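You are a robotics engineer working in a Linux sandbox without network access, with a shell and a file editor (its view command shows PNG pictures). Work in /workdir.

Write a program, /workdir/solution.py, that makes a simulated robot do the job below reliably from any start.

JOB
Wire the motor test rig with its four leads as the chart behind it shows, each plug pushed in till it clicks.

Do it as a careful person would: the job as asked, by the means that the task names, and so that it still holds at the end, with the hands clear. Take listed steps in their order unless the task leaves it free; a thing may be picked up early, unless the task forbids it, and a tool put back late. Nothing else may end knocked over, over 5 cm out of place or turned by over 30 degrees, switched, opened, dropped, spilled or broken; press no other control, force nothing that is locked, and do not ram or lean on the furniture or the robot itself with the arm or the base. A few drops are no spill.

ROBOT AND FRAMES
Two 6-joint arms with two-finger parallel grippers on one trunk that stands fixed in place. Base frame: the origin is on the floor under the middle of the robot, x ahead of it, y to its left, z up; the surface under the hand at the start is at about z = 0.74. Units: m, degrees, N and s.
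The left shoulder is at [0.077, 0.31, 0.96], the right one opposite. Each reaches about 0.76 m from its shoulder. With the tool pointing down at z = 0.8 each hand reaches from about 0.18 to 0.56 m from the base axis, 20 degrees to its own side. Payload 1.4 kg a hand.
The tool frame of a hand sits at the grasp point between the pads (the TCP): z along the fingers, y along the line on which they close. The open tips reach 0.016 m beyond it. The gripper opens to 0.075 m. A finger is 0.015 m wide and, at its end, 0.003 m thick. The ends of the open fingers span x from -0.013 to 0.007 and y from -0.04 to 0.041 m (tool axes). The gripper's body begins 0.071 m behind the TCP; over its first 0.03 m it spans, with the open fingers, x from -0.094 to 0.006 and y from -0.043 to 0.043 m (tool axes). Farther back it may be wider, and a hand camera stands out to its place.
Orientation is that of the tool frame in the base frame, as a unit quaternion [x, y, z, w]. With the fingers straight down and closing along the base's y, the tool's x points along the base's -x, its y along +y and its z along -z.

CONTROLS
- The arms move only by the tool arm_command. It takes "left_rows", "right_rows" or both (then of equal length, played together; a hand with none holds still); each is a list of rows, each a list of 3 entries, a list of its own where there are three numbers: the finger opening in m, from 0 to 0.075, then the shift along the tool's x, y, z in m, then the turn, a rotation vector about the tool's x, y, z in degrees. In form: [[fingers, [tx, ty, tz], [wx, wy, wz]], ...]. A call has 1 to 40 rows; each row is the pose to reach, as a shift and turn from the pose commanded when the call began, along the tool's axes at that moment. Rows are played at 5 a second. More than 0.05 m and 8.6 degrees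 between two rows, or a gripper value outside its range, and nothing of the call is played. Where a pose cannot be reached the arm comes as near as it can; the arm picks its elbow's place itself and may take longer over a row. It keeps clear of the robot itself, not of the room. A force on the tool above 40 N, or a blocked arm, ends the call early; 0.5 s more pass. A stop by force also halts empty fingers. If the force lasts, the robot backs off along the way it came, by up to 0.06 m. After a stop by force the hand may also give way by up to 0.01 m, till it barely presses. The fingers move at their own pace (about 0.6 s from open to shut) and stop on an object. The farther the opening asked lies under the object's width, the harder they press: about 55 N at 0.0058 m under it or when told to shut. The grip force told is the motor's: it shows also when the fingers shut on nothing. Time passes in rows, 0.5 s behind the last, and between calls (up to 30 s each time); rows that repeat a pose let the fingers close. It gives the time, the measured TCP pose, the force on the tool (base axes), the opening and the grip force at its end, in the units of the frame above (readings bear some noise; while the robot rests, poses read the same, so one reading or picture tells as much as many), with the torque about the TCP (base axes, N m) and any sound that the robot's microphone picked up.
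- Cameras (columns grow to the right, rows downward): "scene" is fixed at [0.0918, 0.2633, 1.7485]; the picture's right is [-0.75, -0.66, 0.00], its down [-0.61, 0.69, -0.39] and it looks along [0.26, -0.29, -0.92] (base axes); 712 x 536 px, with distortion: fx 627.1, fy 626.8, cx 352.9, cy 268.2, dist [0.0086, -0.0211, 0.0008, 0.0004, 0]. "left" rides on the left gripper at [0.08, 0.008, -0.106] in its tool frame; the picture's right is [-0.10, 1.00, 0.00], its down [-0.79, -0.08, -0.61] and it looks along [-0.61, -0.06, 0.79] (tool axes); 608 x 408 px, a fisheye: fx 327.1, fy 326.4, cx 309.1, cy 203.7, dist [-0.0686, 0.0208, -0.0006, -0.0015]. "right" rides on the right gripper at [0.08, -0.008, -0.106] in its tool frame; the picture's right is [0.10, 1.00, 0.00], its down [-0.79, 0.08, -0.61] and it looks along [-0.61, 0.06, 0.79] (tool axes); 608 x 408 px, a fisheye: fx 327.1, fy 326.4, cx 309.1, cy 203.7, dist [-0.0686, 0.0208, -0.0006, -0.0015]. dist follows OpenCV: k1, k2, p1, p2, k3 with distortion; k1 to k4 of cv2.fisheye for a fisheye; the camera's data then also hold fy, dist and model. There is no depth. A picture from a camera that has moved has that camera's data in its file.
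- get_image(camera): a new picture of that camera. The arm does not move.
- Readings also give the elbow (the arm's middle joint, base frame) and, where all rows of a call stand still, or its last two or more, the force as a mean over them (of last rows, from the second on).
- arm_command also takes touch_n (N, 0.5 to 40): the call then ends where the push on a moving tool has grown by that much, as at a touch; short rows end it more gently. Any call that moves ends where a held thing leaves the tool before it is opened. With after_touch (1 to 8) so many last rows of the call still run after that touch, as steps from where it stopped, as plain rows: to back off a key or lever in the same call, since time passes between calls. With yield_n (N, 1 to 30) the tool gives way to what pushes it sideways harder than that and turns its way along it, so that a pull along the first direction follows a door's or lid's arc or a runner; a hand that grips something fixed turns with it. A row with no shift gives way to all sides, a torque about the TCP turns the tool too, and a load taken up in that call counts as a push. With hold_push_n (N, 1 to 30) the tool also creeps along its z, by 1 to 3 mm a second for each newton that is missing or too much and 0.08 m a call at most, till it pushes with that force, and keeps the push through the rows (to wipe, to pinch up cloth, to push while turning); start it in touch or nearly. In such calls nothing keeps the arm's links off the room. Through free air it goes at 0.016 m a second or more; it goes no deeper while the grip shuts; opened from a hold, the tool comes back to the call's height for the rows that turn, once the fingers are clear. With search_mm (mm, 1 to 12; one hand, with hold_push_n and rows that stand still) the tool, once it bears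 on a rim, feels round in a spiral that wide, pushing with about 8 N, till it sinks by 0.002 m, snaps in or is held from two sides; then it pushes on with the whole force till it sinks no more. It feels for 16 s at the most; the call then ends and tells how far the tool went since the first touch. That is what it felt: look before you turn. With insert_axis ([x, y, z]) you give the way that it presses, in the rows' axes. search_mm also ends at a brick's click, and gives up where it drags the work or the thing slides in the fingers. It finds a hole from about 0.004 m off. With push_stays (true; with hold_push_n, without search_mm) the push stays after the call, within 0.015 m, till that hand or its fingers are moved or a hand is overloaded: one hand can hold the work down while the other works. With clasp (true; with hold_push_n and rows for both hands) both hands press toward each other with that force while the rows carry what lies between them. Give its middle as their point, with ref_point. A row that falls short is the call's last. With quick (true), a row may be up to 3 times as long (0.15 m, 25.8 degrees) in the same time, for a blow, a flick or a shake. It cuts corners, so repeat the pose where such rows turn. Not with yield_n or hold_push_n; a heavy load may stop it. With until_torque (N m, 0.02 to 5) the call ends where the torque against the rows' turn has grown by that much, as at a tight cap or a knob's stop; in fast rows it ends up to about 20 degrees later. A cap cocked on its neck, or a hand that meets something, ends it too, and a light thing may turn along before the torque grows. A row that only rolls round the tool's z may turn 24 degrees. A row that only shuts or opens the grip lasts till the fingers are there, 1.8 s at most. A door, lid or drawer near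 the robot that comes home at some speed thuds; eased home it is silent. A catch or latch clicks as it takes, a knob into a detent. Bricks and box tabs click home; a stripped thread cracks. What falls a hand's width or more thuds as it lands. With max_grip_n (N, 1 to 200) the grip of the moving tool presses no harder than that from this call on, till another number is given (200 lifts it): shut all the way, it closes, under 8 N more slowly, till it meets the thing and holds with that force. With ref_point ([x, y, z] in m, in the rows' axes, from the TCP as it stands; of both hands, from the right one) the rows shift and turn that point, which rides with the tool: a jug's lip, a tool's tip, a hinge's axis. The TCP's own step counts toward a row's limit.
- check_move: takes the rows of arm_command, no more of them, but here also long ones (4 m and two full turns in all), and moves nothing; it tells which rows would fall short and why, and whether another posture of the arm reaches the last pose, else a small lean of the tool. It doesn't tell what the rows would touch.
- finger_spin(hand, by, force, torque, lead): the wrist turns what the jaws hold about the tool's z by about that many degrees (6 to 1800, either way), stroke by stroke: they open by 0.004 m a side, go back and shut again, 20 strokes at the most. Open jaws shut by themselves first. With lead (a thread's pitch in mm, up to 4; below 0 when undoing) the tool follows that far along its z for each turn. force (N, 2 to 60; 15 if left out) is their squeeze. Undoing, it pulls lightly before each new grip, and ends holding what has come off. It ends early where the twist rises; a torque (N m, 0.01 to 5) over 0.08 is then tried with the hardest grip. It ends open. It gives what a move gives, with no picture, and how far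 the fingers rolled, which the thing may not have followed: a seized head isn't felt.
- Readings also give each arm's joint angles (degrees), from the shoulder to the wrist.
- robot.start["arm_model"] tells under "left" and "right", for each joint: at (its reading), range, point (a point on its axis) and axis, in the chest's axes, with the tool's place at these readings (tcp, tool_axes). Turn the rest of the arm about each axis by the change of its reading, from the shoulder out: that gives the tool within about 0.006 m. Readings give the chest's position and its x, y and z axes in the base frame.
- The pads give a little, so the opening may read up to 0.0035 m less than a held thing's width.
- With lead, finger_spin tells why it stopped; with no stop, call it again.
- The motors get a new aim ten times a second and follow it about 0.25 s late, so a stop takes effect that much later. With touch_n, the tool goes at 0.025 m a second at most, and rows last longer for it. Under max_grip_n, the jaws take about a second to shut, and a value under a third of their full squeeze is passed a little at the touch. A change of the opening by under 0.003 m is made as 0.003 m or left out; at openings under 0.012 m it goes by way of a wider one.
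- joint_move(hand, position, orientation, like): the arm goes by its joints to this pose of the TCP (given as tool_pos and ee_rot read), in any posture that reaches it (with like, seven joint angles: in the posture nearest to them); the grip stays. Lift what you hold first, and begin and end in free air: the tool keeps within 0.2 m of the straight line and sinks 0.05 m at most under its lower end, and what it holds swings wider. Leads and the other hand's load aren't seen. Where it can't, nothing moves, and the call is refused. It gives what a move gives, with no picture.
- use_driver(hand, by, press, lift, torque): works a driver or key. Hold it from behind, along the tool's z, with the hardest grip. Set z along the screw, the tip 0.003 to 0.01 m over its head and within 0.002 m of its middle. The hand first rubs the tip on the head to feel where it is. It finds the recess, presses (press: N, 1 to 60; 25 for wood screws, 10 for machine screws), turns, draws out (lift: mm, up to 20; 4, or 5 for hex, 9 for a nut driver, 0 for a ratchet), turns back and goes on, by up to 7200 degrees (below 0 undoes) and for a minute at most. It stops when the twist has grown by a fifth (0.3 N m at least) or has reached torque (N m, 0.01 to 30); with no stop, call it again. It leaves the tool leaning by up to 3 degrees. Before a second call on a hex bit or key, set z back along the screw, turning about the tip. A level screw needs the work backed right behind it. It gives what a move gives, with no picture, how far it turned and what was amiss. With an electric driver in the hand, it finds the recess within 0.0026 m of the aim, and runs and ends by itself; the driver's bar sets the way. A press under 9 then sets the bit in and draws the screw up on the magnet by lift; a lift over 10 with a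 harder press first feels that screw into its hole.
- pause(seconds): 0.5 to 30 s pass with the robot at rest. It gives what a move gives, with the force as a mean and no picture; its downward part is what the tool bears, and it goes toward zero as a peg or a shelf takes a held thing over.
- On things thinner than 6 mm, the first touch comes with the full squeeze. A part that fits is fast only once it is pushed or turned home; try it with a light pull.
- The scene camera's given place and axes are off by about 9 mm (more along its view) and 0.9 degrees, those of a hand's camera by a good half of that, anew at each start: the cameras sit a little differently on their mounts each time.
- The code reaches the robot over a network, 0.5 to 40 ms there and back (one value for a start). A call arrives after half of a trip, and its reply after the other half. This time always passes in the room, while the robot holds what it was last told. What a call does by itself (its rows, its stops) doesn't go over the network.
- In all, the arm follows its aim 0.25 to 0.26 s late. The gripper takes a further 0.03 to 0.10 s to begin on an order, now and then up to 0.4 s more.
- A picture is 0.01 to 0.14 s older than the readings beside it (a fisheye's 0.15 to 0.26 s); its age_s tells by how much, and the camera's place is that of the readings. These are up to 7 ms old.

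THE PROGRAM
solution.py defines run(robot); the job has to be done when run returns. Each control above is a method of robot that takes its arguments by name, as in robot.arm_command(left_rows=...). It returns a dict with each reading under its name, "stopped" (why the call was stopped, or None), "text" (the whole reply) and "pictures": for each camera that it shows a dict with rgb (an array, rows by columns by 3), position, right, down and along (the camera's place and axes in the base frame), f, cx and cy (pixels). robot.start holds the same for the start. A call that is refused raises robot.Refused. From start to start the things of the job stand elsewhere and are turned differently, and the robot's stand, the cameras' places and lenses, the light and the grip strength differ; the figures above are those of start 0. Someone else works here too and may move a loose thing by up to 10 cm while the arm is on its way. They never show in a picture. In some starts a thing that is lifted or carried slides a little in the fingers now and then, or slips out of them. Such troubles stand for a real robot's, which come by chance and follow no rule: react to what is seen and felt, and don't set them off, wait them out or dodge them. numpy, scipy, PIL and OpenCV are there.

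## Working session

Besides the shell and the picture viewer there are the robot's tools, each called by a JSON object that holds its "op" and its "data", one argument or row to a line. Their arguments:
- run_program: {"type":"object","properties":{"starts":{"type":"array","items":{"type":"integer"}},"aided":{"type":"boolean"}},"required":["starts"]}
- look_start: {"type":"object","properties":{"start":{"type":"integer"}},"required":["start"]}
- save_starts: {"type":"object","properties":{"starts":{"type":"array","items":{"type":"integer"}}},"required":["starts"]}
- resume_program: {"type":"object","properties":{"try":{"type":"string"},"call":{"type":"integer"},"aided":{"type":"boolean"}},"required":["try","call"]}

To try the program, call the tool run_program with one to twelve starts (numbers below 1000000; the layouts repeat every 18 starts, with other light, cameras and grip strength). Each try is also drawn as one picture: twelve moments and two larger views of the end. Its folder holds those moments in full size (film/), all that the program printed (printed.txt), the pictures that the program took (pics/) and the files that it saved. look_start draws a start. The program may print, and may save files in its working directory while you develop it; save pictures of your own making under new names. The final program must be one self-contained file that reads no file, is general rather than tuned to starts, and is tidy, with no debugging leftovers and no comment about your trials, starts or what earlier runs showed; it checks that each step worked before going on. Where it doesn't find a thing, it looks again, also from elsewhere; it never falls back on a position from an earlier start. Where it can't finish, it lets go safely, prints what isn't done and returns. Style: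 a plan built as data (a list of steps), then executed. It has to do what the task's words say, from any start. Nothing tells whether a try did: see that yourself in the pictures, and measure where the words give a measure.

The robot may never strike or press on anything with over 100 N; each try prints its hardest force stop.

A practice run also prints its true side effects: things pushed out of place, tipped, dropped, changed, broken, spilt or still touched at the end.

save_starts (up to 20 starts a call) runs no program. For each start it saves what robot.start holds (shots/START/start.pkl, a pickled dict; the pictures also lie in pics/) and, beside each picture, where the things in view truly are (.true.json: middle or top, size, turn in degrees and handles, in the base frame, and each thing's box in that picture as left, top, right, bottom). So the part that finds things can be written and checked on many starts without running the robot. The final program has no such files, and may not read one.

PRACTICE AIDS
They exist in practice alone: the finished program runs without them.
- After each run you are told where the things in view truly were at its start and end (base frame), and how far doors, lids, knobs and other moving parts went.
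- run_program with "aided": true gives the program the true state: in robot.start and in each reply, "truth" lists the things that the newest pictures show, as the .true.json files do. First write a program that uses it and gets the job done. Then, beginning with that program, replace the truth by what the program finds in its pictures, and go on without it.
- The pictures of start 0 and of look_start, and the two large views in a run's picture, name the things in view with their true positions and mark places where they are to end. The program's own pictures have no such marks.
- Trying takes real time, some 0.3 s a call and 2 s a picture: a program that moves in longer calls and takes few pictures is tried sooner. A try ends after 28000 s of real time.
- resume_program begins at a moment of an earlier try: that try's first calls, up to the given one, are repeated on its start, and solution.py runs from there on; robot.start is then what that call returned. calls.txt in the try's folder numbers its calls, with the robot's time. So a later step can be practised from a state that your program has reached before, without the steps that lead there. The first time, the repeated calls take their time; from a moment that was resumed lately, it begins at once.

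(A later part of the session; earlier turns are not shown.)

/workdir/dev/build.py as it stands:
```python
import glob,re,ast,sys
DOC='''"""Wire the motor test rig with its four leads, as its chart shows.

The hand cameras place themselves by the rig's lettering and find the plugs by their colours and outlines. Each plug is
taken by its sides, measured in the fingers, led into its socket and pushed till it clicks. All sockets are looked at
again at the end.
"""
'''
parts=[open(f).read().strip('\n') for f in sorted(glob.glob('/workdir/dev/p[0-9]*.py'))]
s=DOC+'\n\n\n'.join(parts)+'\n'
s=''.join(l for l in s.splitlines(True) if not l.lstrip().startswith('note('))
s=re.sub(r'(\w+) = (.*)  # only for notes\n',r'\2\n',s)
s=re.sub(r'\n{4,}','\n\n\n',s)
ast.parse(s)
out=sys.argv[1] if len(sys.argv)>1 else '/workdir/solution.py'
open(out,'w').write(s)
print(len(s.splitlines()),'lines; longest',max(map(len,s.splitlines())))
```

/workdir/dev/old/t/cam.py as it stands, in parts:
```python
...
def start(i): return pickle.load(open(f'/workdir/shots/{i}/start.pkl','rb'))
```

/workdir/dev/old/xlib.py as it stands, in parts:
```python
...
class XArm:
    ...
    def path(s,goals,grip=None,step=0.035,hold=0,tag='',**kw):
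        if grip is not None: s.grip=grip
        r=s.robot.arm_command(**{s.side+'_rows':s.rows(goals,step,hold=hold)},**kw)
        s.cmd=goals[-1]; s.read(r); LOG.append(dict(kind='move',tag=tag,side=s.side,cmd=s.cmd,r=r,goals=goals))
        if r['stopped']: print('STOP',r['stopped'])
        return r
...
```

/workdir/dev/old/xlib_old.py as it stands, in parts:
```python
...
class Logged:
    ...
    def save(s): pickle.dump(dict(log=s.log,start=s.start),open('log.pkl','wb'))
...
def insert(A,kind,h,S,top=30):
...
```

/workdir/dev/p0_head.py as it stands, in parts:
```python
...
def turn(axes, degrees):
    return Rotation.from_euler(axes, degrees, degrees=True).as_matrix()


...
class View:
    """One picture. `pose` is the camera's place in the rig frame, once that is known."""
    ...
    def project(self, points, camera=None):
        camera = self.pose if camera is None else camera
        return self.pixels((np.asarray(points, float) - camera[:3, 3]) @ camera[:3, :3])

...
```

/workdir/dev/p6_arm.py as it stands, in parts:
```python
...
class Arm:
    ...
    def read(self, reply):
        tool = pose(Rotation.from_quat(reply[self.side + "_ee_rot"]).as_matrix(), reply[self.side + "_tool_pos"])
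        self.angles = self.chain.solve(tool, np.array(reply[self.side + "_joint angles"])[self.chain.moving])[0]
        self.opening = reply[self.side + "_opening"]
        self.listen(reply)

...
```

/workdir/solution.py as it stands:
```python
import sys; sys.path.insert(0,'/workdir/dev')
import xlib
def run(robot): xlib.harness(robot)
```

```bash
cd /workdir && python dev/build.py && wc -l solution.py && grep -n "note(\|open(\|pickle\|truth\|start0\|shots\|TODO\|debug" solution.py | head -20; python -c "import ast,sys; ast.parse(open('solution.py').read()); print('ok')"; sed -n 1,140p solution.py
```

```text
1965 lines; longest 120
1965 solution.py
ok
"""Wire the motor test rig with its four leads, as its chart shows.

The hand cameras place themselves by the rig's lettering and find the plugs by their colours and outlines. Each plug is
taken by its sides, measured in the fingers, led into its socket and pushed till it clicks. All sockets are looked at
again at the end.
"""
import re
from collections.abc import Callable
from dataclasses import dataclass, replace
from functools import lru_cache
from itertools import product

import cv2
import numpy as np
from scipy.linalg import block_diag
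from scipy.optimize import linear_sum_assignment
from scipy.sparse import csr_matrix
from scipy.sparse.csgraph import dijkstra
from scipy.spatial import ConvexHull
from scipy.spatial.transform import Rotation


# ---------------------------------------------------------------- poses

def pose(rotation=None, position=(0, 0, 0)):
    out = np.eye(4)
    if rotation is not None:
        out[:3, :3] = rotation
    out[:3, 3] = position
    return out


def turn(axes, degrees):
    return Rotation.from_euler(axes, degrees, degrees=True).as_matrix()


def shifted(a, x=0.0, y=0.0, z=0.0):
    return pose(a[:3, :3], a[:3, 3] + (x, y, z))


def hand_pose(position, pitch, heading=0.0):
    """The tool with its fingers down, leaning forward by `pitch` and then turned left by `heading`."""
    return pose(turn("yz", (180 - pitch, heading)), position)


def heading_of(a):
    return np.degrees(np.arctan2(a[1, 0], a[0, 0]))


def inverse(a):
    return pose(a[:3, :3].T, -a[:3, :3].T @ a[:3, 3])


def apply(a, points):
    return np.asarray(points, float) @ a[:3, :3].T + a[:3, 3]


def rotation_of(vector):
    return cv2.Rodrigues(np.asarray(vector, float))[0]


def nudged(a, step):
    """The pose turned about its own origin by step[:3] and shifted by step[3:], in outer axes."""
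    return pose(rotation_of(step[:3]) @ a[:3, :3], a[:3, 3] + step[3:])


def difference(a, b):
    """The step that nudges b into a."""
    return np.r_[Rotation.from_matrix(a[:3, :3] @ b[:3, :3].T).as_rotvec(), a[:3, 3] - b[:3, 3]]


def distance(a, b):
    return np.linalg.norm(a[:3, 3] - b[:3, 3])


def spread(degrees, metres):
    """The covariance of a step that is in doubt by so much."""
    return np.diag(np.r_[np.radians(degrees) * np.ones(3), metres * np.ones(3)] ** 2)


def unit(vectors):
    return vectors / (np.linalg.norm(vectors, axis=-1, keepdims=True) + 1e-12)


# ---------------------------------------------------------------- fitting

def fit(misfit, start, cover, tolerance, rounds=6):
    """Robust Gauss-Newton. `misfit` gives rows of errors; the unknowns lie round zero with covariance `cover`."""
    basis = np.linalg.cholesky(cover)
    values = np.linalg.solve(basis, start)
    for _ in range(rounds):
        errors = misfit(basis @ values)
        weight = 1 / np.sqrt(1 + (errors ** 2).sum(-1, keepdims=True) / tolerance ** 2)
        slopes = np.array([((misfit(basis @ values + 1e-3 * probe) - errors) * weight).ravel() / 1e-3
                           for probe in basis.T])
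        normal = slopes @ slopes.T + np.eye(len(values))
        values -= np.linalg.solve(normal, slopes @ (errors * weight).ravel() + values)
    return basis @ values, basis @ np.linalg.inv(normal) @ basis.T


def search(costs, cover, pull, tries=1500, rounds=70):
    """Differential evolution round zero for the step of least cost; `pull` is the cost of one standard deviation."""
    rng, basis = np.random.default_rng(0), np.linalg.cholesky(cover)

    def total(steps):
        return costs(steps @ basis.T) + pull * (steps ** 2).sum(1)

    steps = 1.2 * rng.normal(size=(tries, len(cover)))
    cost = total(steps)
    best = np.argsort(cost)[:60]
    steps, cost = steps[best], cost[best]
    for _ in range(rounds):
        a, b = rng.integers(len(steps), size=(2, len(steps)))
        leaders = steps[np.argsort(cost)[rng.integers(10, size=len(steps))]]
        trials = steps + 0.5 * (leaders - steps) + 0.7 * (steps[a] - steps[b])
        trial_cost = total(trials)
        better = trial_cost < cost
        steps[better], cost[better] = trials[better], trial_cost[better]
    return basis @ steps[cost.argmin()], cost.min()


# ---------------------------------------------------------------- pictures

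class View:
    """One picture. `pose` is the camera's place in the rig frame, once that is known."""

    def __init__(self, picture):
        self.rgb = np.ascontiguousarray(picture["rgb"]).astype(np.float32)
        self.grey = self.rgb.mean(axis=2)
        self.height, self.width = self.grey.shape
        self.fisheye = picture.get("model") == "fisheye"
        self.focal = np.array([picture["f"], picture.get("fy", picture["f"])])
        self.centre = np.array([picture["cx"], picture["cy"]])
        self.dist = np.array(picture["dist"], float)
        self.reported = pose(np.array([picture["right"], picture["down"], picture["along"]], float).T,
                             picture["position"])
        self.pose, self.marks = None, []
        self.free = np.ones(self.grey.shape, bool)
        if self.fisheye:
            v, u = np.mgrid[:self.height, :self.width]
```

```bash
cd /workdir && ls shots | head -40 && ls shots/0 shots/0/pics 2>/dev/null && cat shots/0/pics/*scene*.true.json | head -c 3000
```

```text
0
1
10
11
12
13
14
15
16
17
2
3
4
5
57
6
7
8
9
shots/0:
pics
start.pkl

shots/0/pics:
000_left.json
000_left.png
000_left.true.json
000_right.json
000_right.png
000_right.true.json
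000_scene.json
000_scene.png
000_scene.true.json
{"time_s": 0.0, "things": [{"name": "red lead", "centre": [0.333, 0.035, 0.743], "corners": [[0.414, 0.067, 0.745], [0.271, 0.054, 0.743], [0.273, 0.01, 0.743], [0.417, 0.009, 0.745]], "top_z": 0.745, "box": [294, 277, 381, 353]}, {"name": "red lead plug", "centre": [0.436, 0.068, 0.745], "size": [0.021, 0.011, 0.046], "yaw": -87.0, "tilt": 90, "foot_top_z": [0.74, 0.751], "box": [272, 284, 296, 306]}, {"name": "red lead plug", "centre": [0.438, 0.01, 0.745], "size": [0.021, 0.011, 0.046], "yaw": -87.0, "tilt": 90, "foot_top_z": [0.74, 0.751], "box": [294, 259, 318, 281]}, {"name": "red lead", "centre": [0.285, -0.237, 0.743], "corners": [[0.228, -0.207, 0.743], [0.222, -0.251, 0.743], [0.363, -0.276, 0.745], [0.37, -0.218, 0.745]], "top_z": 0.745, "box": [419, 188, 497, 260]}, {"name": "red lead plug", "centre": [0.392, -0.221, 0.745], "size": [0.021, 0.011, 0.046], "yaw": -97.0, "tilt": 90, "foot_top_z": [0.74, 0.751], "box": [399, 187, 421, 209]}, {"name": "red lead plug", "centre": [0.385, -0.279, 0.745], "size": [0.021, 0.011, 0.046], "yaw": -97.0, "tilt": 90, "foot_top_z": [0.74, 0.751], "box": [436, 177, 444, 190]}, {"name": "blue lead", "centre": [0.269, -0.138, 0.743], "corners": [[0.347, -0.098, 0.746], [0.204, -0.128, 0.742], [0.209, -0.167, 0.742], [0.355, -0.155, 0.746]], "top_z": 0.746, "box": [387, 235, 474, 301]}, {"name": "blue lead plug", "centre": [0.37, -0.094, 0.746], "size": [0.012, 0.012, 0.05], "yaw": -82.0, "tilt": 90, "foot_top_z": [0.74, 0.752], "box": [363, 246, 388, 262]}, {"name": "blue lead plug", "centre": [0.379, -0.152, 0.746], "size": [0.012, 0.012, 0.05], "yaw": -82.0, "tilt": 90, "foot_top_z": [0.74, 0.752], "box": [380, 221, 405, 237]}, {"name": "black lead", "centre": [0.272, 0.209, 0.743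], "corners": [[0.222, 0.251, 0.743], [0.207, 0.209, 0.743], [0.34, 0.155, 0.745], [0.359, 0.209, 0.745]], "top_z": 0.745, "box": [259, 368, 331, 466]}, {"name": "black lead plug", "centre": [0.38, 0.202, 0.745], "size": [0.021, 0.011, 0.046], "yaw": -110.0, "tilt": 90, "foot_top_z": [0.74, 0.751], "box": [243, 359, 264, 387]}, {"name": "black lead plug", "centre": [0.361, 0.147, 0.745], "size": [0.021, 0.011, 0.046], "yaw": -109.0, "tilt": 90, "foot_top_z": [0.74, 0.751], "box": [274, 342, 295, 370]}, {"name": "arm board", "centre": [0.397, -0.425, 0.748], "size": [0.18, 0.27, 0.017], "yaw": -90.0, "tilt": 0, "foot_top_z": [0.74, 0.757], "box": [444, 75, 561, 199]}, {"name": "orange motor arm", "centre": [0.3, -0.423, 0.771], "size": [0.153, 0.034, 0.051], "yaw": -88.0, "tilt": 0, "foot_top_z": [0.746, 0.797], "box": [492, 117, 549, 182]}, {"name": "blue motor arm", "centre": [0.365, -0.423, 0.771], "size": [0.153, 0.034, 0.051], "yaw": -89.0, "tilt": 0, "foot_top_z": [0.746, 0.797], "box": [470, 99, 520, 162]}, {"name": "orange motor arm", "centre": [0.429, -0.423, 0.771], "size": [0.153, 0.034, 0.051], "yaw": -91.0, "tilt": 0, "foot_top_z": [0.746, 0.797], "box": [470, 82, 493, 107]}]}
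```

```bash
cd /workdir && sed -n 140,620p solution.py
```

```text
            v, u = np.mgrid[:self.height, :self.width]
            self.free = np.hypot(u - self.centre[0], v - self.centre[1]) < 1.0 * self.focal[0]

    def pixels(self, local):
        """Pixels of points given in the camera's own axes."""
        k, flat = self.dist, local[..., :2]
        if self.fisheye:
            radius = np.hypot(flat[..., 0], flat[..., 1]) + 1e-12
            angle = np.minimum(np.arctan2(radius, local[..., 2]), 1.5)
            a2 = angle * angle
            scale = angle * (1 + a2 * (k[0] + a2 * (k[1] + a2 * (k[2] + a2 * k[3])))) / radius
        else:
            depth = np.maximum(local[..., 2], 1e-3)
            r2 = np.minimum((flat ** 2).sum(-1) / depth ** 2, 1.0)
            scale = (1 + r2 * (k[0] + r2 * k[1])) / depth
        return flat * scale[..., None] * self.focal + self.centre

    def project(self, points, camera=None):
        camera = self.pose if camera is None else camera
        return self.pixels((np.asarray(points, float) - camera[:3, 3]) @ camera[:3, :3])

    def rays(self, pixels):
        """Unit directions of pixels in the camera's own axes."""
        matrix = np.array([[self.focal[0], 0, self.centre[0]], [0, self.focal[1], self.centre[1]], [0, 0, 1]])
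        undistort = cv2.fisheye.undistortPoints if self.fisheye else cv2.undistortPoints
        flat = undistort(np.asarray(pixels, float).reshape(-1, 1, 2), matrix, self.dist).reshape(-1, 2)
        rays = np.c_[flat, np.ones(len(flat))]
        return rays / np.linalg.norm(rays, axis=1, keepdims=True)

    def on_level(self, pixels, level):
        """Where the pixels' rays meet the level plane at this height."""
        rays = self.rays(pixels) @ self.pose[:3, :3].T
        return self.pose[:3, 3] + rays * ((level - self.pose[2, 3]) / np.minimum(rays[:, 2], -1e-3))[:, None]

    def shows(self, pixels):
        """Which pixels lie in the picture and are not covered by the hand."""
        u, v = np.rint(pixels[..., 0]).astype(int), np.rint(pixels[..., 1]).astype(int)
        inside = (u >= 1) & (u < self.width - 1) & (v >= 1) & (v < self.height - 1)
        return inside & self.free[np.clip(v, 0, self.height - 1), np.clip(u, 0, self.width - 1)]


def sample(image, pixels):
    """The image's values at a two-dimensional array of pixels."""
    return cv2.remap(image, pixels.astype(np.float32), None, cv2.INTER_LINEAR, borderMode=cv2.BORDER_REPLICATE)


def tones(rgb):
    """Red over green, blue over green and brightness, as logarithms: light and colour cast only shift them."""
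    log = np.log(np.asarray(rgb, np.float32) + 12)
    return np.stack([log[..., 0] - log[..., 1], log[..., 2] - log[..., 1], log.mean(axis=-1)], axis=-1)


# ---------------------------------------------------------------- the rig
# Rig frame: x = 0 on the modules' front and growing into them, y = 0 in their middle, z = 0 on the table.

SOCKET_HEIGHT = 0.0407
SOCKETS = {"SUPPLY OUT": 0.209, "THROTTLE OUT": 0.134, "METER IN": 0.075, "METER OUT": 0.025,
           "DRIVER SIGNAL": -0.030, "DRIVER POWER": -0.080, "DRIVER MOTOR": -0.130, "STAND IN": -0.2056}

# left end, right end, top, colour of the front, colour of the top
MODULES = [(0.250, 0.168, 0.0828, (93, 92, 94), (165, 158, 160)), (0.163, 0.105, 0.0708, (38, 59, 90), (80, 105, 152)),
           (0.100, 0.000, 0.0708, (31, 69, 66), (66, 120, 120)), (-0.005, -0.155, 0.0708, (37, 36, 35), (80, 78, 77)),
           (-0.160, -0.250, 0.0708, (148, 144, 133), (222, 210, 200))]
BASE_COLOUR, TABLE_COLOUR, CHART_COLOUR = (105, 86, 60), (127, 135, 120), (208, 194, 181)

CHART_FOOT, CHART_LEAN = np.array([0.1098, 0.0, 0.0743]), 25.2

# The lettering, line by line: face, level on that face, letter height, and each word's middle (y) and width.
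LETTERING = [
    ("front", 0.0606, 0.0088, [("OUT", 0.209, 0.026), ("OUT", 0.134, 0.026), ("IN", 0.075, 0.0123),
                               ("OUT", 0.025, 0.026), ("IN", -0.2056, 0.0123)]),
    ("front", 0.0606, 0.0075, [("SIGNAL", -0.0297, 0.040), ("POWER", -0.0798, 0.040), ("MOTOR", -0.1298, 0.040)]),
    ("top", 0.0087, 0.0072, [("OUT", 0.2091, 0.021), ("OUT", 0.1341, 0.021), ("IN", 0.0751, 0.010),
                             ("OUT", 0.0251, 0.021), ("IN", -0.2056, 0.010), ("SIGNAL", -0.0298, 0.037),
                             ("POWER", -0.0798, 0.037), ("MOTOR", -0.1298, 0.037)]),
    ("top", 0.0237, 0.0100, [("SUPPLY", 0.2088, 0.051), ("METER", 0.0501, 0.051), ("DRIVER", -0.0799, 0.051),
                             ("STAND", -0.2052, 0.051)]),
    ("top", 0.0237, 0.0070, [("THROTTLE", 0.1341, 0.051)]),
    ("chart", 0.0904, 0.0153, [("SUPPLY", 0.1246, 0.089), ("OUT", 0.0526, 0.0469), ("METER", -0.0557, 0.0778),
                               ("IN", -0.1116, 0.0222)]),
    ("chart", 0.0664, 0.0139, [("METER", 0.1338, 0.0705), ("OUT", 0.0721, 0.0425), ("DRIVER", -0.0280, 0.0761),
                               ("POWER", -0.1092, 0.0761)]),
    ("chart", 0.0428, 0.0124, [("THROTTLE", 0.1213, 0.0963), ("OUT", 0.0502, 0.0381), ("DRIVER", -0.0387, 0.0682),
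                               ("SIGNAL", -0.1108, 0.0682)]),
    ("chart", 0.0190, 0.0150, [("DRIVER", 0.1277, 0.0825), ("MOTOR", 0.0407, 0.0813), ("STAND", -0.0802, 0.0752),
                               ("IN", -0.1338, 0.0218)]),
]


LETTER_WIDTHS = {"I": 278, "M": 833, "W": 944, "O": 778, "G": 778, "E": 667, "P": 667, "S": 667, "V": 667,
                 "Y": 667, "L": 611, "T": 611}


@dataclass
class Mark:
    """A word on the rig or its chart: its look, and where its middle lies."""
    name: str
    face: str
    middle: np.ndarray
    down: np.ndarray
    texel: float
    look: np.ndarray


def draw_word(word, width, height, texel):
    """The word in white on black, with a margin, at this size of a texel."""
    cells = np.array([LETTER_WIDTHS.get(letter, 722) for letter in word], float)
    fine = 80 / height
    size = np.array([round(width / texel) + 4, round(height / texel) + 6])
    canvas = np.zeros(np.rint(size[::-1] * texel * fine).astype(int), np.uint8)
    middles = canvas.shape[1] / 2 + (np.cumsum(cells) - cells / 2 - cells.sum() / 2) * width * fine / cells.sum()
    for letter, middle in zip(word, middles):
        glyph = np.zeros((160, 160), np.uint8)
        cv2.putText(glyph, letter, (30, 110), cv2.FONT_HERSHEY_SIMPLEX, 3.1, 255, 16)
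        x, y, w, h = cv2.boundingRect(glyph)
        left, top = round(middle - w / 2), (canvas.shape[0] - h) // 2
        canvas[top:top + h, left:left + w] |= glyph[y:y + h, x:x + w]
    return cv2.resize(canvas, tuple(size), interpolation=cv2.INTER_AREA).astype(np.float32)


@lru_cache(None)
def rig_marks():
    marks = []
    chart_up = turn("y", CHART_LEAN)[:, 2]
    for face, level, height, words in LETTERING:
        for word, y, width in words:
            top = next((m[2] for m in MODULES if m[1] < y < m[0]), 0)
            middle, down = {"front": ([0, y, level], [0, 0, -1]), "top": ([level, y, top], [-1, 0, 0]),
                            "chart": (CHART_FOOT + level * chart_up + [0, y, 0], -chart_up)}[face]
            ink = -1 if face == "chart" or y < MODULES[-1][0] else 1
            texel = height / 12
            marks.append(Mark(word, face, np.array(middle, float), np.array(down, float), texel,
                              ink * draw_word(word, width, height, texel)))
    return marks


@lru_cache(None)
def rig_colours():
    """Points on the rig and around it, with the tones to expect there."""
    points, colours = [], []
    for index, y in enumerate(np.arange(-0.258, 0.259, 0.004)):
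        stagger = (index * 0.382) % 1
        for left, right, top, front_colour, top_colour in MODULES:
            if right < y < left:
                points += [(0, y, 0.013 + 0.018 * stagger), (0, y, 0.050), (0.003 + 0.03 * stagger, y, top)]
                colours += [front_colour, front_colour, top_colour]
        points += [(-0.006, y, 0.001 + 0.011 * stagger), (-0.008 - 0.025 * stagger, y, 0)]
        colours += [BASE_COLOUR, TABLE_COLOUR]
        if -0.16 < y < 0.24 and index % 2:
            points.append(CHART_FOOT + [0.003, y, 0.006])
            colours.append(CHART_COLOUR)
    return np.array(points, np.float32), tones(colours)


def rough_camera(view, guess, cover):
    """Search round the guess for the camera pose that makes the rig's colours fit the picture best."""
    points, expected = rig_colours()
    image = tones(cv2.GaussianBlur(view.rgb, (0, 0), 1.2))
    scale = np.array([0.14, 0.14, 0.45], np.float32)

    def costs(steps):
        axes = (Rotation.from_rotvec(steps[:, :3]).as_matrix() @ guess[:3, :3]).astype(np.float32)
        pixels = view.pixels((points - (guess[:3, 3] + steps[:, 3:])[:, None].astype(np.float32)) @ axes)
        seen = view.shows(pixels)
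        misfit = (sample(image, pixels) - expected) / scale
        misfit -= (misfit * seen[..., None]).sum(1, keepdims=True) / np.maximum(seen.sum(1), 1)[:, None, None]
        return np.where(seen, 1 - np.exp(-(misfit ** 2).sum(-1)), 0.5).mean(1)

    return nudged(guess, search(costs, cover, 0.001)[0])


def match_mark(view, camera, mark, reach):
    """Find a mark within `reach` texels of where it should be: its pixel, and that pixel's weights."""
    right = np.array([0.0, -1.0, 0.0])
    ends = view.project(mark.middle + mark.texel * np.array([[0, 0, 0], right, mark.down]), camera)
    stretch = (ends[1:] - ends[0]).T
    facing = np.cross(mark.down, right) @ (camera[:3, 3] - mark.middle) > 0
    if not facing or not view.shows(ends[0]) or abs(np.linalg.det(stretch)) < 1e-3:
        return None
    texels_per_pixel = np.linalg.norm(np.linalg.inv(stretch), axis=1)
    if texels_per_pixel.max() > 3.2:
        return None
    rows, columns = mark.look.shape
    across = (np.arange(columns + 2 * reach) - (columns - 1) / 2 - reach) * mark.texel
    along = (np.arange(rows + 2 * reach) - (rows - 1) / 2 - reach) * mark.texel
    pixels = view.project(mark.middle + across[None, :, None] * right + along[:, None, None] * mark.down, camera)
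    if view.shows(pixels[reach:-reach, reach:-reach]).mean() < 0.85:
        return None
    look = cv2.GaussianBlur(mark.look, (0, 0), 0.9 * texels_per_pixel[0], sigmaY=0.9 * texels_per_pixel[1])
    score = cv2.matchTemplate(sample(view.grey, pixels), look, cv2.TM_CCOEFF_NORMED)
    row, column = np.unravel_index(score.argmax(), score.shape)
    if score[row, column] < 0.68 or not (0 < row < 2 * reach and 0 < column < 2 * reach):
        return None
    shift = np.array([column - reach + peak_offset(score[row, column - 1:column + 2]),
                      row - reach + peak_offset(score[row - 1:row + 2, column])]) * mark.texel
    return view.project(mark.middle + shift[0] * right + shift[1] * mark.down, camera), float(score[row, column])


def peak_offset(three):
    return 0.5 * (three[0] - three[2]) / min(three[0] - 2 * three[1] + three[2], -1e-6)


def fine_camera(view, guess, cover, camera):
    """Refine `camera` on the rig's lettering. Gives the pose, its covariance and the marks that agree with it."""
    for reach, tolerance in ((20, 10), (8, 4), (4, 2)):
        found = [(mark, match_mark(view, camera, mark, reach)) for mark in rig_marks()]
        found = [(mark, hit[0]) for mark, hit in found if hit]
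        if len(found) < 3:
            return guess, cover, []
        points, pixels = np.array([m.middle for m, _ in found]), np.array([p for _, p in found])
        noise = np.array([{"front": 0.2, "top": 0.35, "chart": 0.4}[m.face] for m, _ in found])[:, None]
        step, rest = fit(lambda step: (view.project(points, nudged(guess, step)) - pixels) / noise,
                         difference(camera, guess), cover, tolerance, 10)
        camera = nudged(guess, step)
        errors = np.linalg.norm(view.project(points, camera) - pixels, axis=1)
        agreed = [pair for pair, error in zip(found, errors) if error < 1.2]
    return camera, rest, agreed


# ---------------------------------------------------------------- solids and their outlines

class Solid:
    """A convex body: the hull of its corners, grown all round by `rounding`."""

    def __init__(self, corners, rounding=0.0):
        self.corners, self.rounding = np.array(corners, float), rounding
        hull = ConvexHull(self.corners)
        self.planes = np.unique(hull.equations.round(6), axis=0)
        edges = [(np.delete(hull.simplices[face], k), hull.equations[[face, other]])
                 for face, others in enumerate(hull.neighbors) for k, other in enumerate(others)
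                 if face < other and hull.equations[face, :3] @ hull.equations[other, :3] < 0.99999]
        self.ends = self.corners[np.array([ends for ends, _ in edges])]
        self.sides = np.array([sides for _, sides in edges])

    def hides(self, eye, points, margin=0.0):
        """Which points the body, grown by a margin, covers when seen from the eye."""
        height = self.planes[:, :3] @ eye + self.planes[:, 3] - margin - self.rounding
        rate = (points - eye) @ self.planes[:, :3].T
        crossing = -height / np.where(np.abs(rate) < 1e-12, 1e-12, rate)
        return np.where(rate < 0, crossing, 0).max(-1) < np.where(rate >= 0, crossing, 1).min(-1)

    def edges(self, eye, spacing):
        """Points along the edges that show: where, which way the edge runs, and whether it is part of the outline."""
        facing = self.sides[..., :3] @ eye + self.sides[..., 3] > 0
        sharp = (self.sides[:, 0, :3] * self.sides[:, 1, :3]).sum(1) < 0.5
        outline = facing[:, 0] != facing[:, 1]
        rows = []
        for index in np.flatnonzero(outline | facing.all(1) & sharp):
            (a, b), ridge = self.ends[index], unit(self.sides[index, :, :3].sum(0))
            if np.cross(a - eye, b - a) @ ridge < 0:
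                a, b = b, a
            out = self.rounding * (unit(np.cross(a - eye, b - a)) if outline[index] else ridge)
            count = max(1, round(np.linalg.norm(b - a) / spacing))
            rows += [np.r_[a + out + (b - a) * (k + 0.5) / count, unit(b - a), outline[index]] for k in range(count)]
        rows = np.array(rows)
        return rows[:, :3], rows[:, 3:6], rows[:, 6] > 0

    def cover(self, view, place):
        """The body's outline in a picture, as a polygon; `place` is its pose in the camera's axes."""
        along = np.linspace(0, 1, 6)[:, None, None]
        pixels = view.pixels(apply(place, self.ends[:, 0] * along + self.ends[:, 1] * (1 - along)))
        return cv2.convexHull(np.rint(pixels.reshape(-1, 2)).astype(np.int32))


def block(xs, ys, zs, rounding=0.0):
    xs, ys, zs = np.array([xs, ys, zs]) + [rounding, -rounding]
    return Solid([(x, y, z) for x in xs for y in ys for z in zs], rounding)


def rod(sections, rounding=0.0):
    """A round body along x, from its core's radius at several places."""
    angles = np.radians(np.arange(0, 360, 15))
    return Solid([(x, r * np.cos(a), r * np.sin(a)) for x, r in sections for a in angles], rounding)


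def edge_normals(view, place, points, tangents):
    """Pixels of edge points, and the edges' outward directions there."""
    pixels = view.pixels(apply(place, points))
    along = unit(view.pixels(apply(place, points + 1e-4 * tangents)) - pixels)
    return pixels, np.c_[-along[:, 1], along[:, 0]]


def edge_offsets(view, pixels, normals, reach, liking):
    """How far out along its normal each edge lies, and how clear it is. `liking` rates inner and outer colours."""
    steps = np.arange(-reach - 1.5, reach + 1.6, 0.5)
    profile = sample(view.rgb, pixels[:, None] + normals[:, None] * steps[:, None])
    inner, outer = profile[:, :-6], profile[:, 6:]
    change = outer - inner
    steepness = ((profile[:, 4:-2] - profile[:, 2:-4]) * unit(change)).sum(-1)
    clarity = steepness * liking(inner, outer)
    best = (clarity * np.exp(-0.5 * (steps[3:-3] / reach) ** 2)).argmax(1)
    row = np.arange(len(pixels))
    rises = (np.diff(profile[row[:, None], best[:, None] + np.arange(7)], axis=1) * change[row, best, None]).sum(-1)
    rises = np.maximum(rises, 0) ** 2 + 1e-9
    return steps[3 + best] + rises @ np.arange(-1.25, 1.3, 0.5) / rises.sum(1), clarity[row, best]


def showing_edges(parts, eye, spacing):
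    """The edge points of these bodies that none of the others hides, with the number of the body they belong to."""
    found = []
    for index, part in enumerate(parts):
        points, tangents, outline = part.edges(eye, spacing)
        shows = ~np.any([other.hides(eye, points, 2e-4) for other in parts if other is not part], axis=0)
        found.append((points[shows], tangents[shows], outline[shows], np.full(shows.sum(), index)))
    return [np.concatenate(column) for column in zip(*found)]


# ---------------------------------------------------------------- the hand

# A finger's cross-sections from tip to root, in tool axes with its pad at y = 0: z, the inner and outer y of the
# face toward the camera, and the x and y of the far edge.
FINGER = [(0.016, 0.0, 0.00266, -0.0047, 0.0), (0.002, 0.0, 0.0052, -0.0175, 0.0),
          (-0.011, 0.0009, 0.0075, -0.0294, 0.0009), (-0.049, 0.004, 0.0234, -0.067, 0.004),
          (-0.066, 0.005, 0.0245, -0.085, 0.005)]
FINGER_BACK = 0.0065
PINCH = np.array([0.001, 0, 0.009])  # the middle of where the pads touch a plug
RAIL = ((-0.094, 0.007), (-0.038, 0.038), (-0.100, -0.0635))


@lru_cache(64)
def gripper(opening):
    """The pieces of the two fingers at this opening, and the rail they ride on."""
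    rings = [np.array([(FINGER_BACK, inner, z), (FINGER_BACK, outer, z), (x, y, z), (x, y + 0.001, z)])
             for z, inner, outer, x, y in FINGER]
    return [Solid((np.r_[a, b] + [0, opening / 2, 0]) * [1, side, 1])
            for a, b in zip(rings, rings[1:]) for side in (1, -1)] + [block(*RAIL)]


def hand_mask(view, mount, opening):
    mask = np.zeros(view.grey.shape, np.uint8)
    for part in gripper(round(opening, 4)):
        cv2.fillConvexPoly(mask, part.cover(view, inverse(mount)), 1)
    return cv2.dilate(mask, np.ones((3, 3))) > 0


def find_mount(view, guess, cover, opening):
    """The camera's pose in the tool frame, from the outline of the fingers: pose, covariance, share that agrees."""
    points, tangents, outline, _ = showing_edges(gripper(round(opening, 4)), guess[:3, 3], 0.001)
    use = outline & (points[:, 2] > -0.045)
    points, tangents = points[use], tangents[use]
    normals = edge_normals(view, inverse(guess), points, tangents)[1]
    light = np.log(cv2.GaussianBlur(view.grey, (0, 0), 1.5) + 12)

    def costs(shifts):
        pixels = view.project(points[::2] - shifts[:, None], guess)
        inner, outer = sample(light, pixels - 2.5 * normals[::2]), sample(light, pixels + 2.5 * normals[::2])
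        return -np.clip(outer - inner, -0.5, 0.5).mean(1)

    def darker_inside(inner, outer):
        return inner.mean(-1) < 0.7 * outer.mean(-1)

    step = np.r_[0, 0, 0, search(costs, cover[3:, 3:], 0.001, rounds=25)[0]]
    for reach in (4, 2, 2):
        pixels, normals = edge_normals(view, inverse(nudged(guess, step)), points, tangents)
        offsets, clarity = edge_offsets(view, pixels, normals, reach, darker_inside)
        found, weight = pixels + normals * offsets[:, None], (clarity > 6)[:, None] / 1.5

        def misfit(step):
            return ((view.project(points, nudged(guess, step)) - found) * normals).sum(1, keepdims=True) * weight

        step, rest = fit(misfit, step, cover, 0.15 * reach)
    return nudged(guess, step), rest, np.mean((clarity > 6) & (np.abs(offsets) < 1))


# ---------------------------------------------------------------- the plugs
# Plug frame: the origin on the axis where the nose leaves the body, x along the nose, z across the flat side.

@dataclass(frozen=True)
class Kind:
    """A kind of lead: the hues of its plugs and cord, the size of body and nose, and how round their edges are."""
    name: str
    hue: tuple
    cord_hue: tuple
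    round: bool
    body: tuple
    nose: tuple
    rounding: tuple


# A hue is an angle on the colour circle, how far it may be off, and how strong the colour usually is.
RED = Kind("red", hue=(70, 19, 0.45), cord_hue=(3, 13, 0.45), round=False,
           body=(0.028, 0.021, 0.0108), nose=(0.010, 0.018, 0.0078), rounding=(0.001, 0.0007))
BLUE = Kind("blue", hue=(-121, 22, 0.33), cord_hue=(-121, 22, 0.3), round=True,
            body=(0.028, 0.012, 0.012), nose=(0.014, 0.0035, 0.0035), rounding=(0.0005, 0.0015))
BLACK = Kind("black", hue=(30, 16, 0.42), cord_hue=None, round=False,
             body=(0.028, 0.021, 0.0108), nose=(0.010, 0.018, 0.006), rounding=(0.001, 0.0007))
KINDS = (RED, BLUE, BLACK)
SLEEVE = 0.008
EDGE_NOISE = 1.2
LYING_DOUBT = spread((7, 7, 6), (0.005, 0.005, 0.0035))


@lru_cache(None)
def plug_parts(kind):
    """Body, nose and the cord's sleeve."""
    (length, width, height), (nose, nose_width, nose_height) = kind.body, kind.nose
    body_round, nose_round = kind.rounding
    sleeve = rod([(-length, 0.004), (-length - SLEEVE, 0.003)])
    if kind.round:
        return [rod([(x, width / 2 - body_round) for x in (body_round - length, -body_round)], body_round),
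                rod([(x, nose_width / 2 - nose_round) for x in (0, nose - nose_round)], nose_round), sleeve]
    return [block((-length, 0), (-width / 2, width / 2), (-height / 2, height / 2), body_round),
            block((-0.002, nose), (-nose_width / 2, nose_width / 2), (-nose_height / 2, nose_height / 2), nose_round),
            sleeve]


def tint(rgb, hue):
    """How strongly pixels have this hue: 0 not at all, 1 as strongly as is usual."""
    angle, width, usual = hue
    a, b = rgb[..., 0] - rgb[..., 1], rgb[..., 1] - rgb[..., 2]
    off = (np.degrees(np.arctan2(b, a)) - angle + 180) % 360 - 180
    return np.exp(-(off / width) ** 4) * np.hypot(a, b) / (rgb.max(axis=-1) + 12) / usual


def likeness(rgb, hue):
    return np.clip(2 * tint(rgb, hue) - 0.7, 0, 1)


def plug_edges(view, camera, kind, place, hand):
    """The visible outline of a plug's coloured part: points, their pixels, outward normals and share of the outline.

    `hand` is None, or the opening of the fingers that hold the plug.
    """
    parts, eye = plug_parts(kind), apply(inverse(place), camera[:3, 3])
    points, tangents, outline, part = showing_edges(parts, eye, 0.001)
    pixels, normals = edge_normals(view, inverse(camera) @ place, points, tangents)
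    if kind.round:
        use = outline & (part == 0)
    else:
        beyond = points + 0.05 * unit(points - eye)
        use = outline & ((part == 0) & ~parts[1].hides(eye, beyond) | (part == 1) & ~parts[0].hides(eye, beyond))
    if hand is None:
        use &= view.shows(pixels)
    else:
        use &= ~np.any([piece.hides(camera[:3, 3], apply(place, points), -0.0003)
                        for piece in gripper(round(hand, 4))[:4]], axis=0)
    lengths = np.linalg.norm(view.project(apply(place, points + 0.001 * tangents), camera) - pixels, axis=1)
    return points[use], pixels[use], normals[use], lengths[use]


def rough_plug(view, camera, kind, guess, cover, hand=None):
    """Search round the guess for the pose at which the plug's outline parts its colour from the rest."""
    points, _, normals, lengths = plug_edges(view, camera, kind, guess, hand)
    if len(points) < 10:
        return guess
    image = cv2.GaussianBlur(np.minimum(tint(view.rgb, kind.hue), 1), (0, 0), 1.5)

    def costs(steps):
        turned = np.einsum("nij,pj->npi", Rotation.from_rotvec(steps[:, :3]).as_matrix() @ guess[:3, :3], points)
        pixels = view.project(turned + guess[:3, 3] + steps[:, None, 3:], camera)
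        return (sample(image, pixels + 2.5 * normals) - sample(image, pixels - 2.5 * normals)) @ lengths / lengths.sum()

    return nudged(guess, search(costs, cover, 0.002, 500, 30)[0])


def plug_evidence(view, camera, kind, place, reach, hand):
    """The plug's edge points, the pixels where they are found, the edges' normals and how much each one counts."""
    points, pixels, normals, lengths = plug_edges(view, camera, kind, place, hand)
    if not len(points):
        return points, pixels, normals, lengths

    def liking(inner, outer):
        inside, outside = tint(inner, kind.hue), tint(outer, kind.hue)
        return np.clip(2.5 * inside - 0.4, 0, 1) * np.clip(0.35 + 2 * (inside - outside), 0.1, 1)

    offsets, clarity = edge_offsets(view, pixels, normals, reach, liking)
    weights = np.clip(clarity / 8 - 0.3, 0, 1) * np.sqrt(lengths / 2.5)
    return points, pixels + normals * offsets[:, None], normals, weights


def edge_errors(view, camera, guess, step, points, found, normals):
    """How far out of the found edges a plug's points lie after this step.

    Blur makes a plug look a little larger or smaller than it is; that is the step's seventh entry, in pixels.
    """
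    pixels = view.project(apply(nudged(guess, step[:6]), points), camera)
    return ((pixels - found) * normals).sum(1, keepdims=True) + step[6]


def fine_plug(view, camera, kind, guess, cover, place, hand=None):
    """Refine `place` on the plug's edges: pose, covariance, and the share of the edges that agree with it."""
```

```bash
cd /workdir && cat > dev/charts.py <<'E'
import pickle, numpy as np, cv2, sys
sys.path.insert(0,'/workdir')
import solution as S
from PIL import Image
org={1:(0.49,-0.074),2:(0.49,-0.074),3:(0.54,0.076),16:(0.54,0.076),7:(0.54,-0.024)}
tiles=[]
for s in range(18):
    st=pickle.load(open(f'shots/{s}/start.pkl','rb'))
    v=S.View(st['pictures']['scene'])
    o=np.r_[org.get(s,(0.49,-0.024)),0.74]
    up=S.turn('y',S.CHART_LEAN)[:,2]
    ys=np.linspace(0.30,-0.24,540); ls=np.linspace(0.14,-0.02,160)
    P=o+S.CHART_FOOT+ls[:,None,None]*up+ys[None,:,None]*np.array([0,1,0])
    px=v.project(P,v.reported)
    t=cv2.remap(v.rgb,px.astype(np.float32),None,cv2.INTER_CUBIC).clip(0,255).astype(np.uint8)
    cv2.putText(t,str(s),(3,16),0,0.6,(255,0,0),2)
    tiles.append(t)
Image.fromarray(np.vstack([np.hstack(tiles[i:i+3]) for i in range(0,18,3)])).save('view/a.png')
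E
python dev/charts.py
```

```text
(no output)
```

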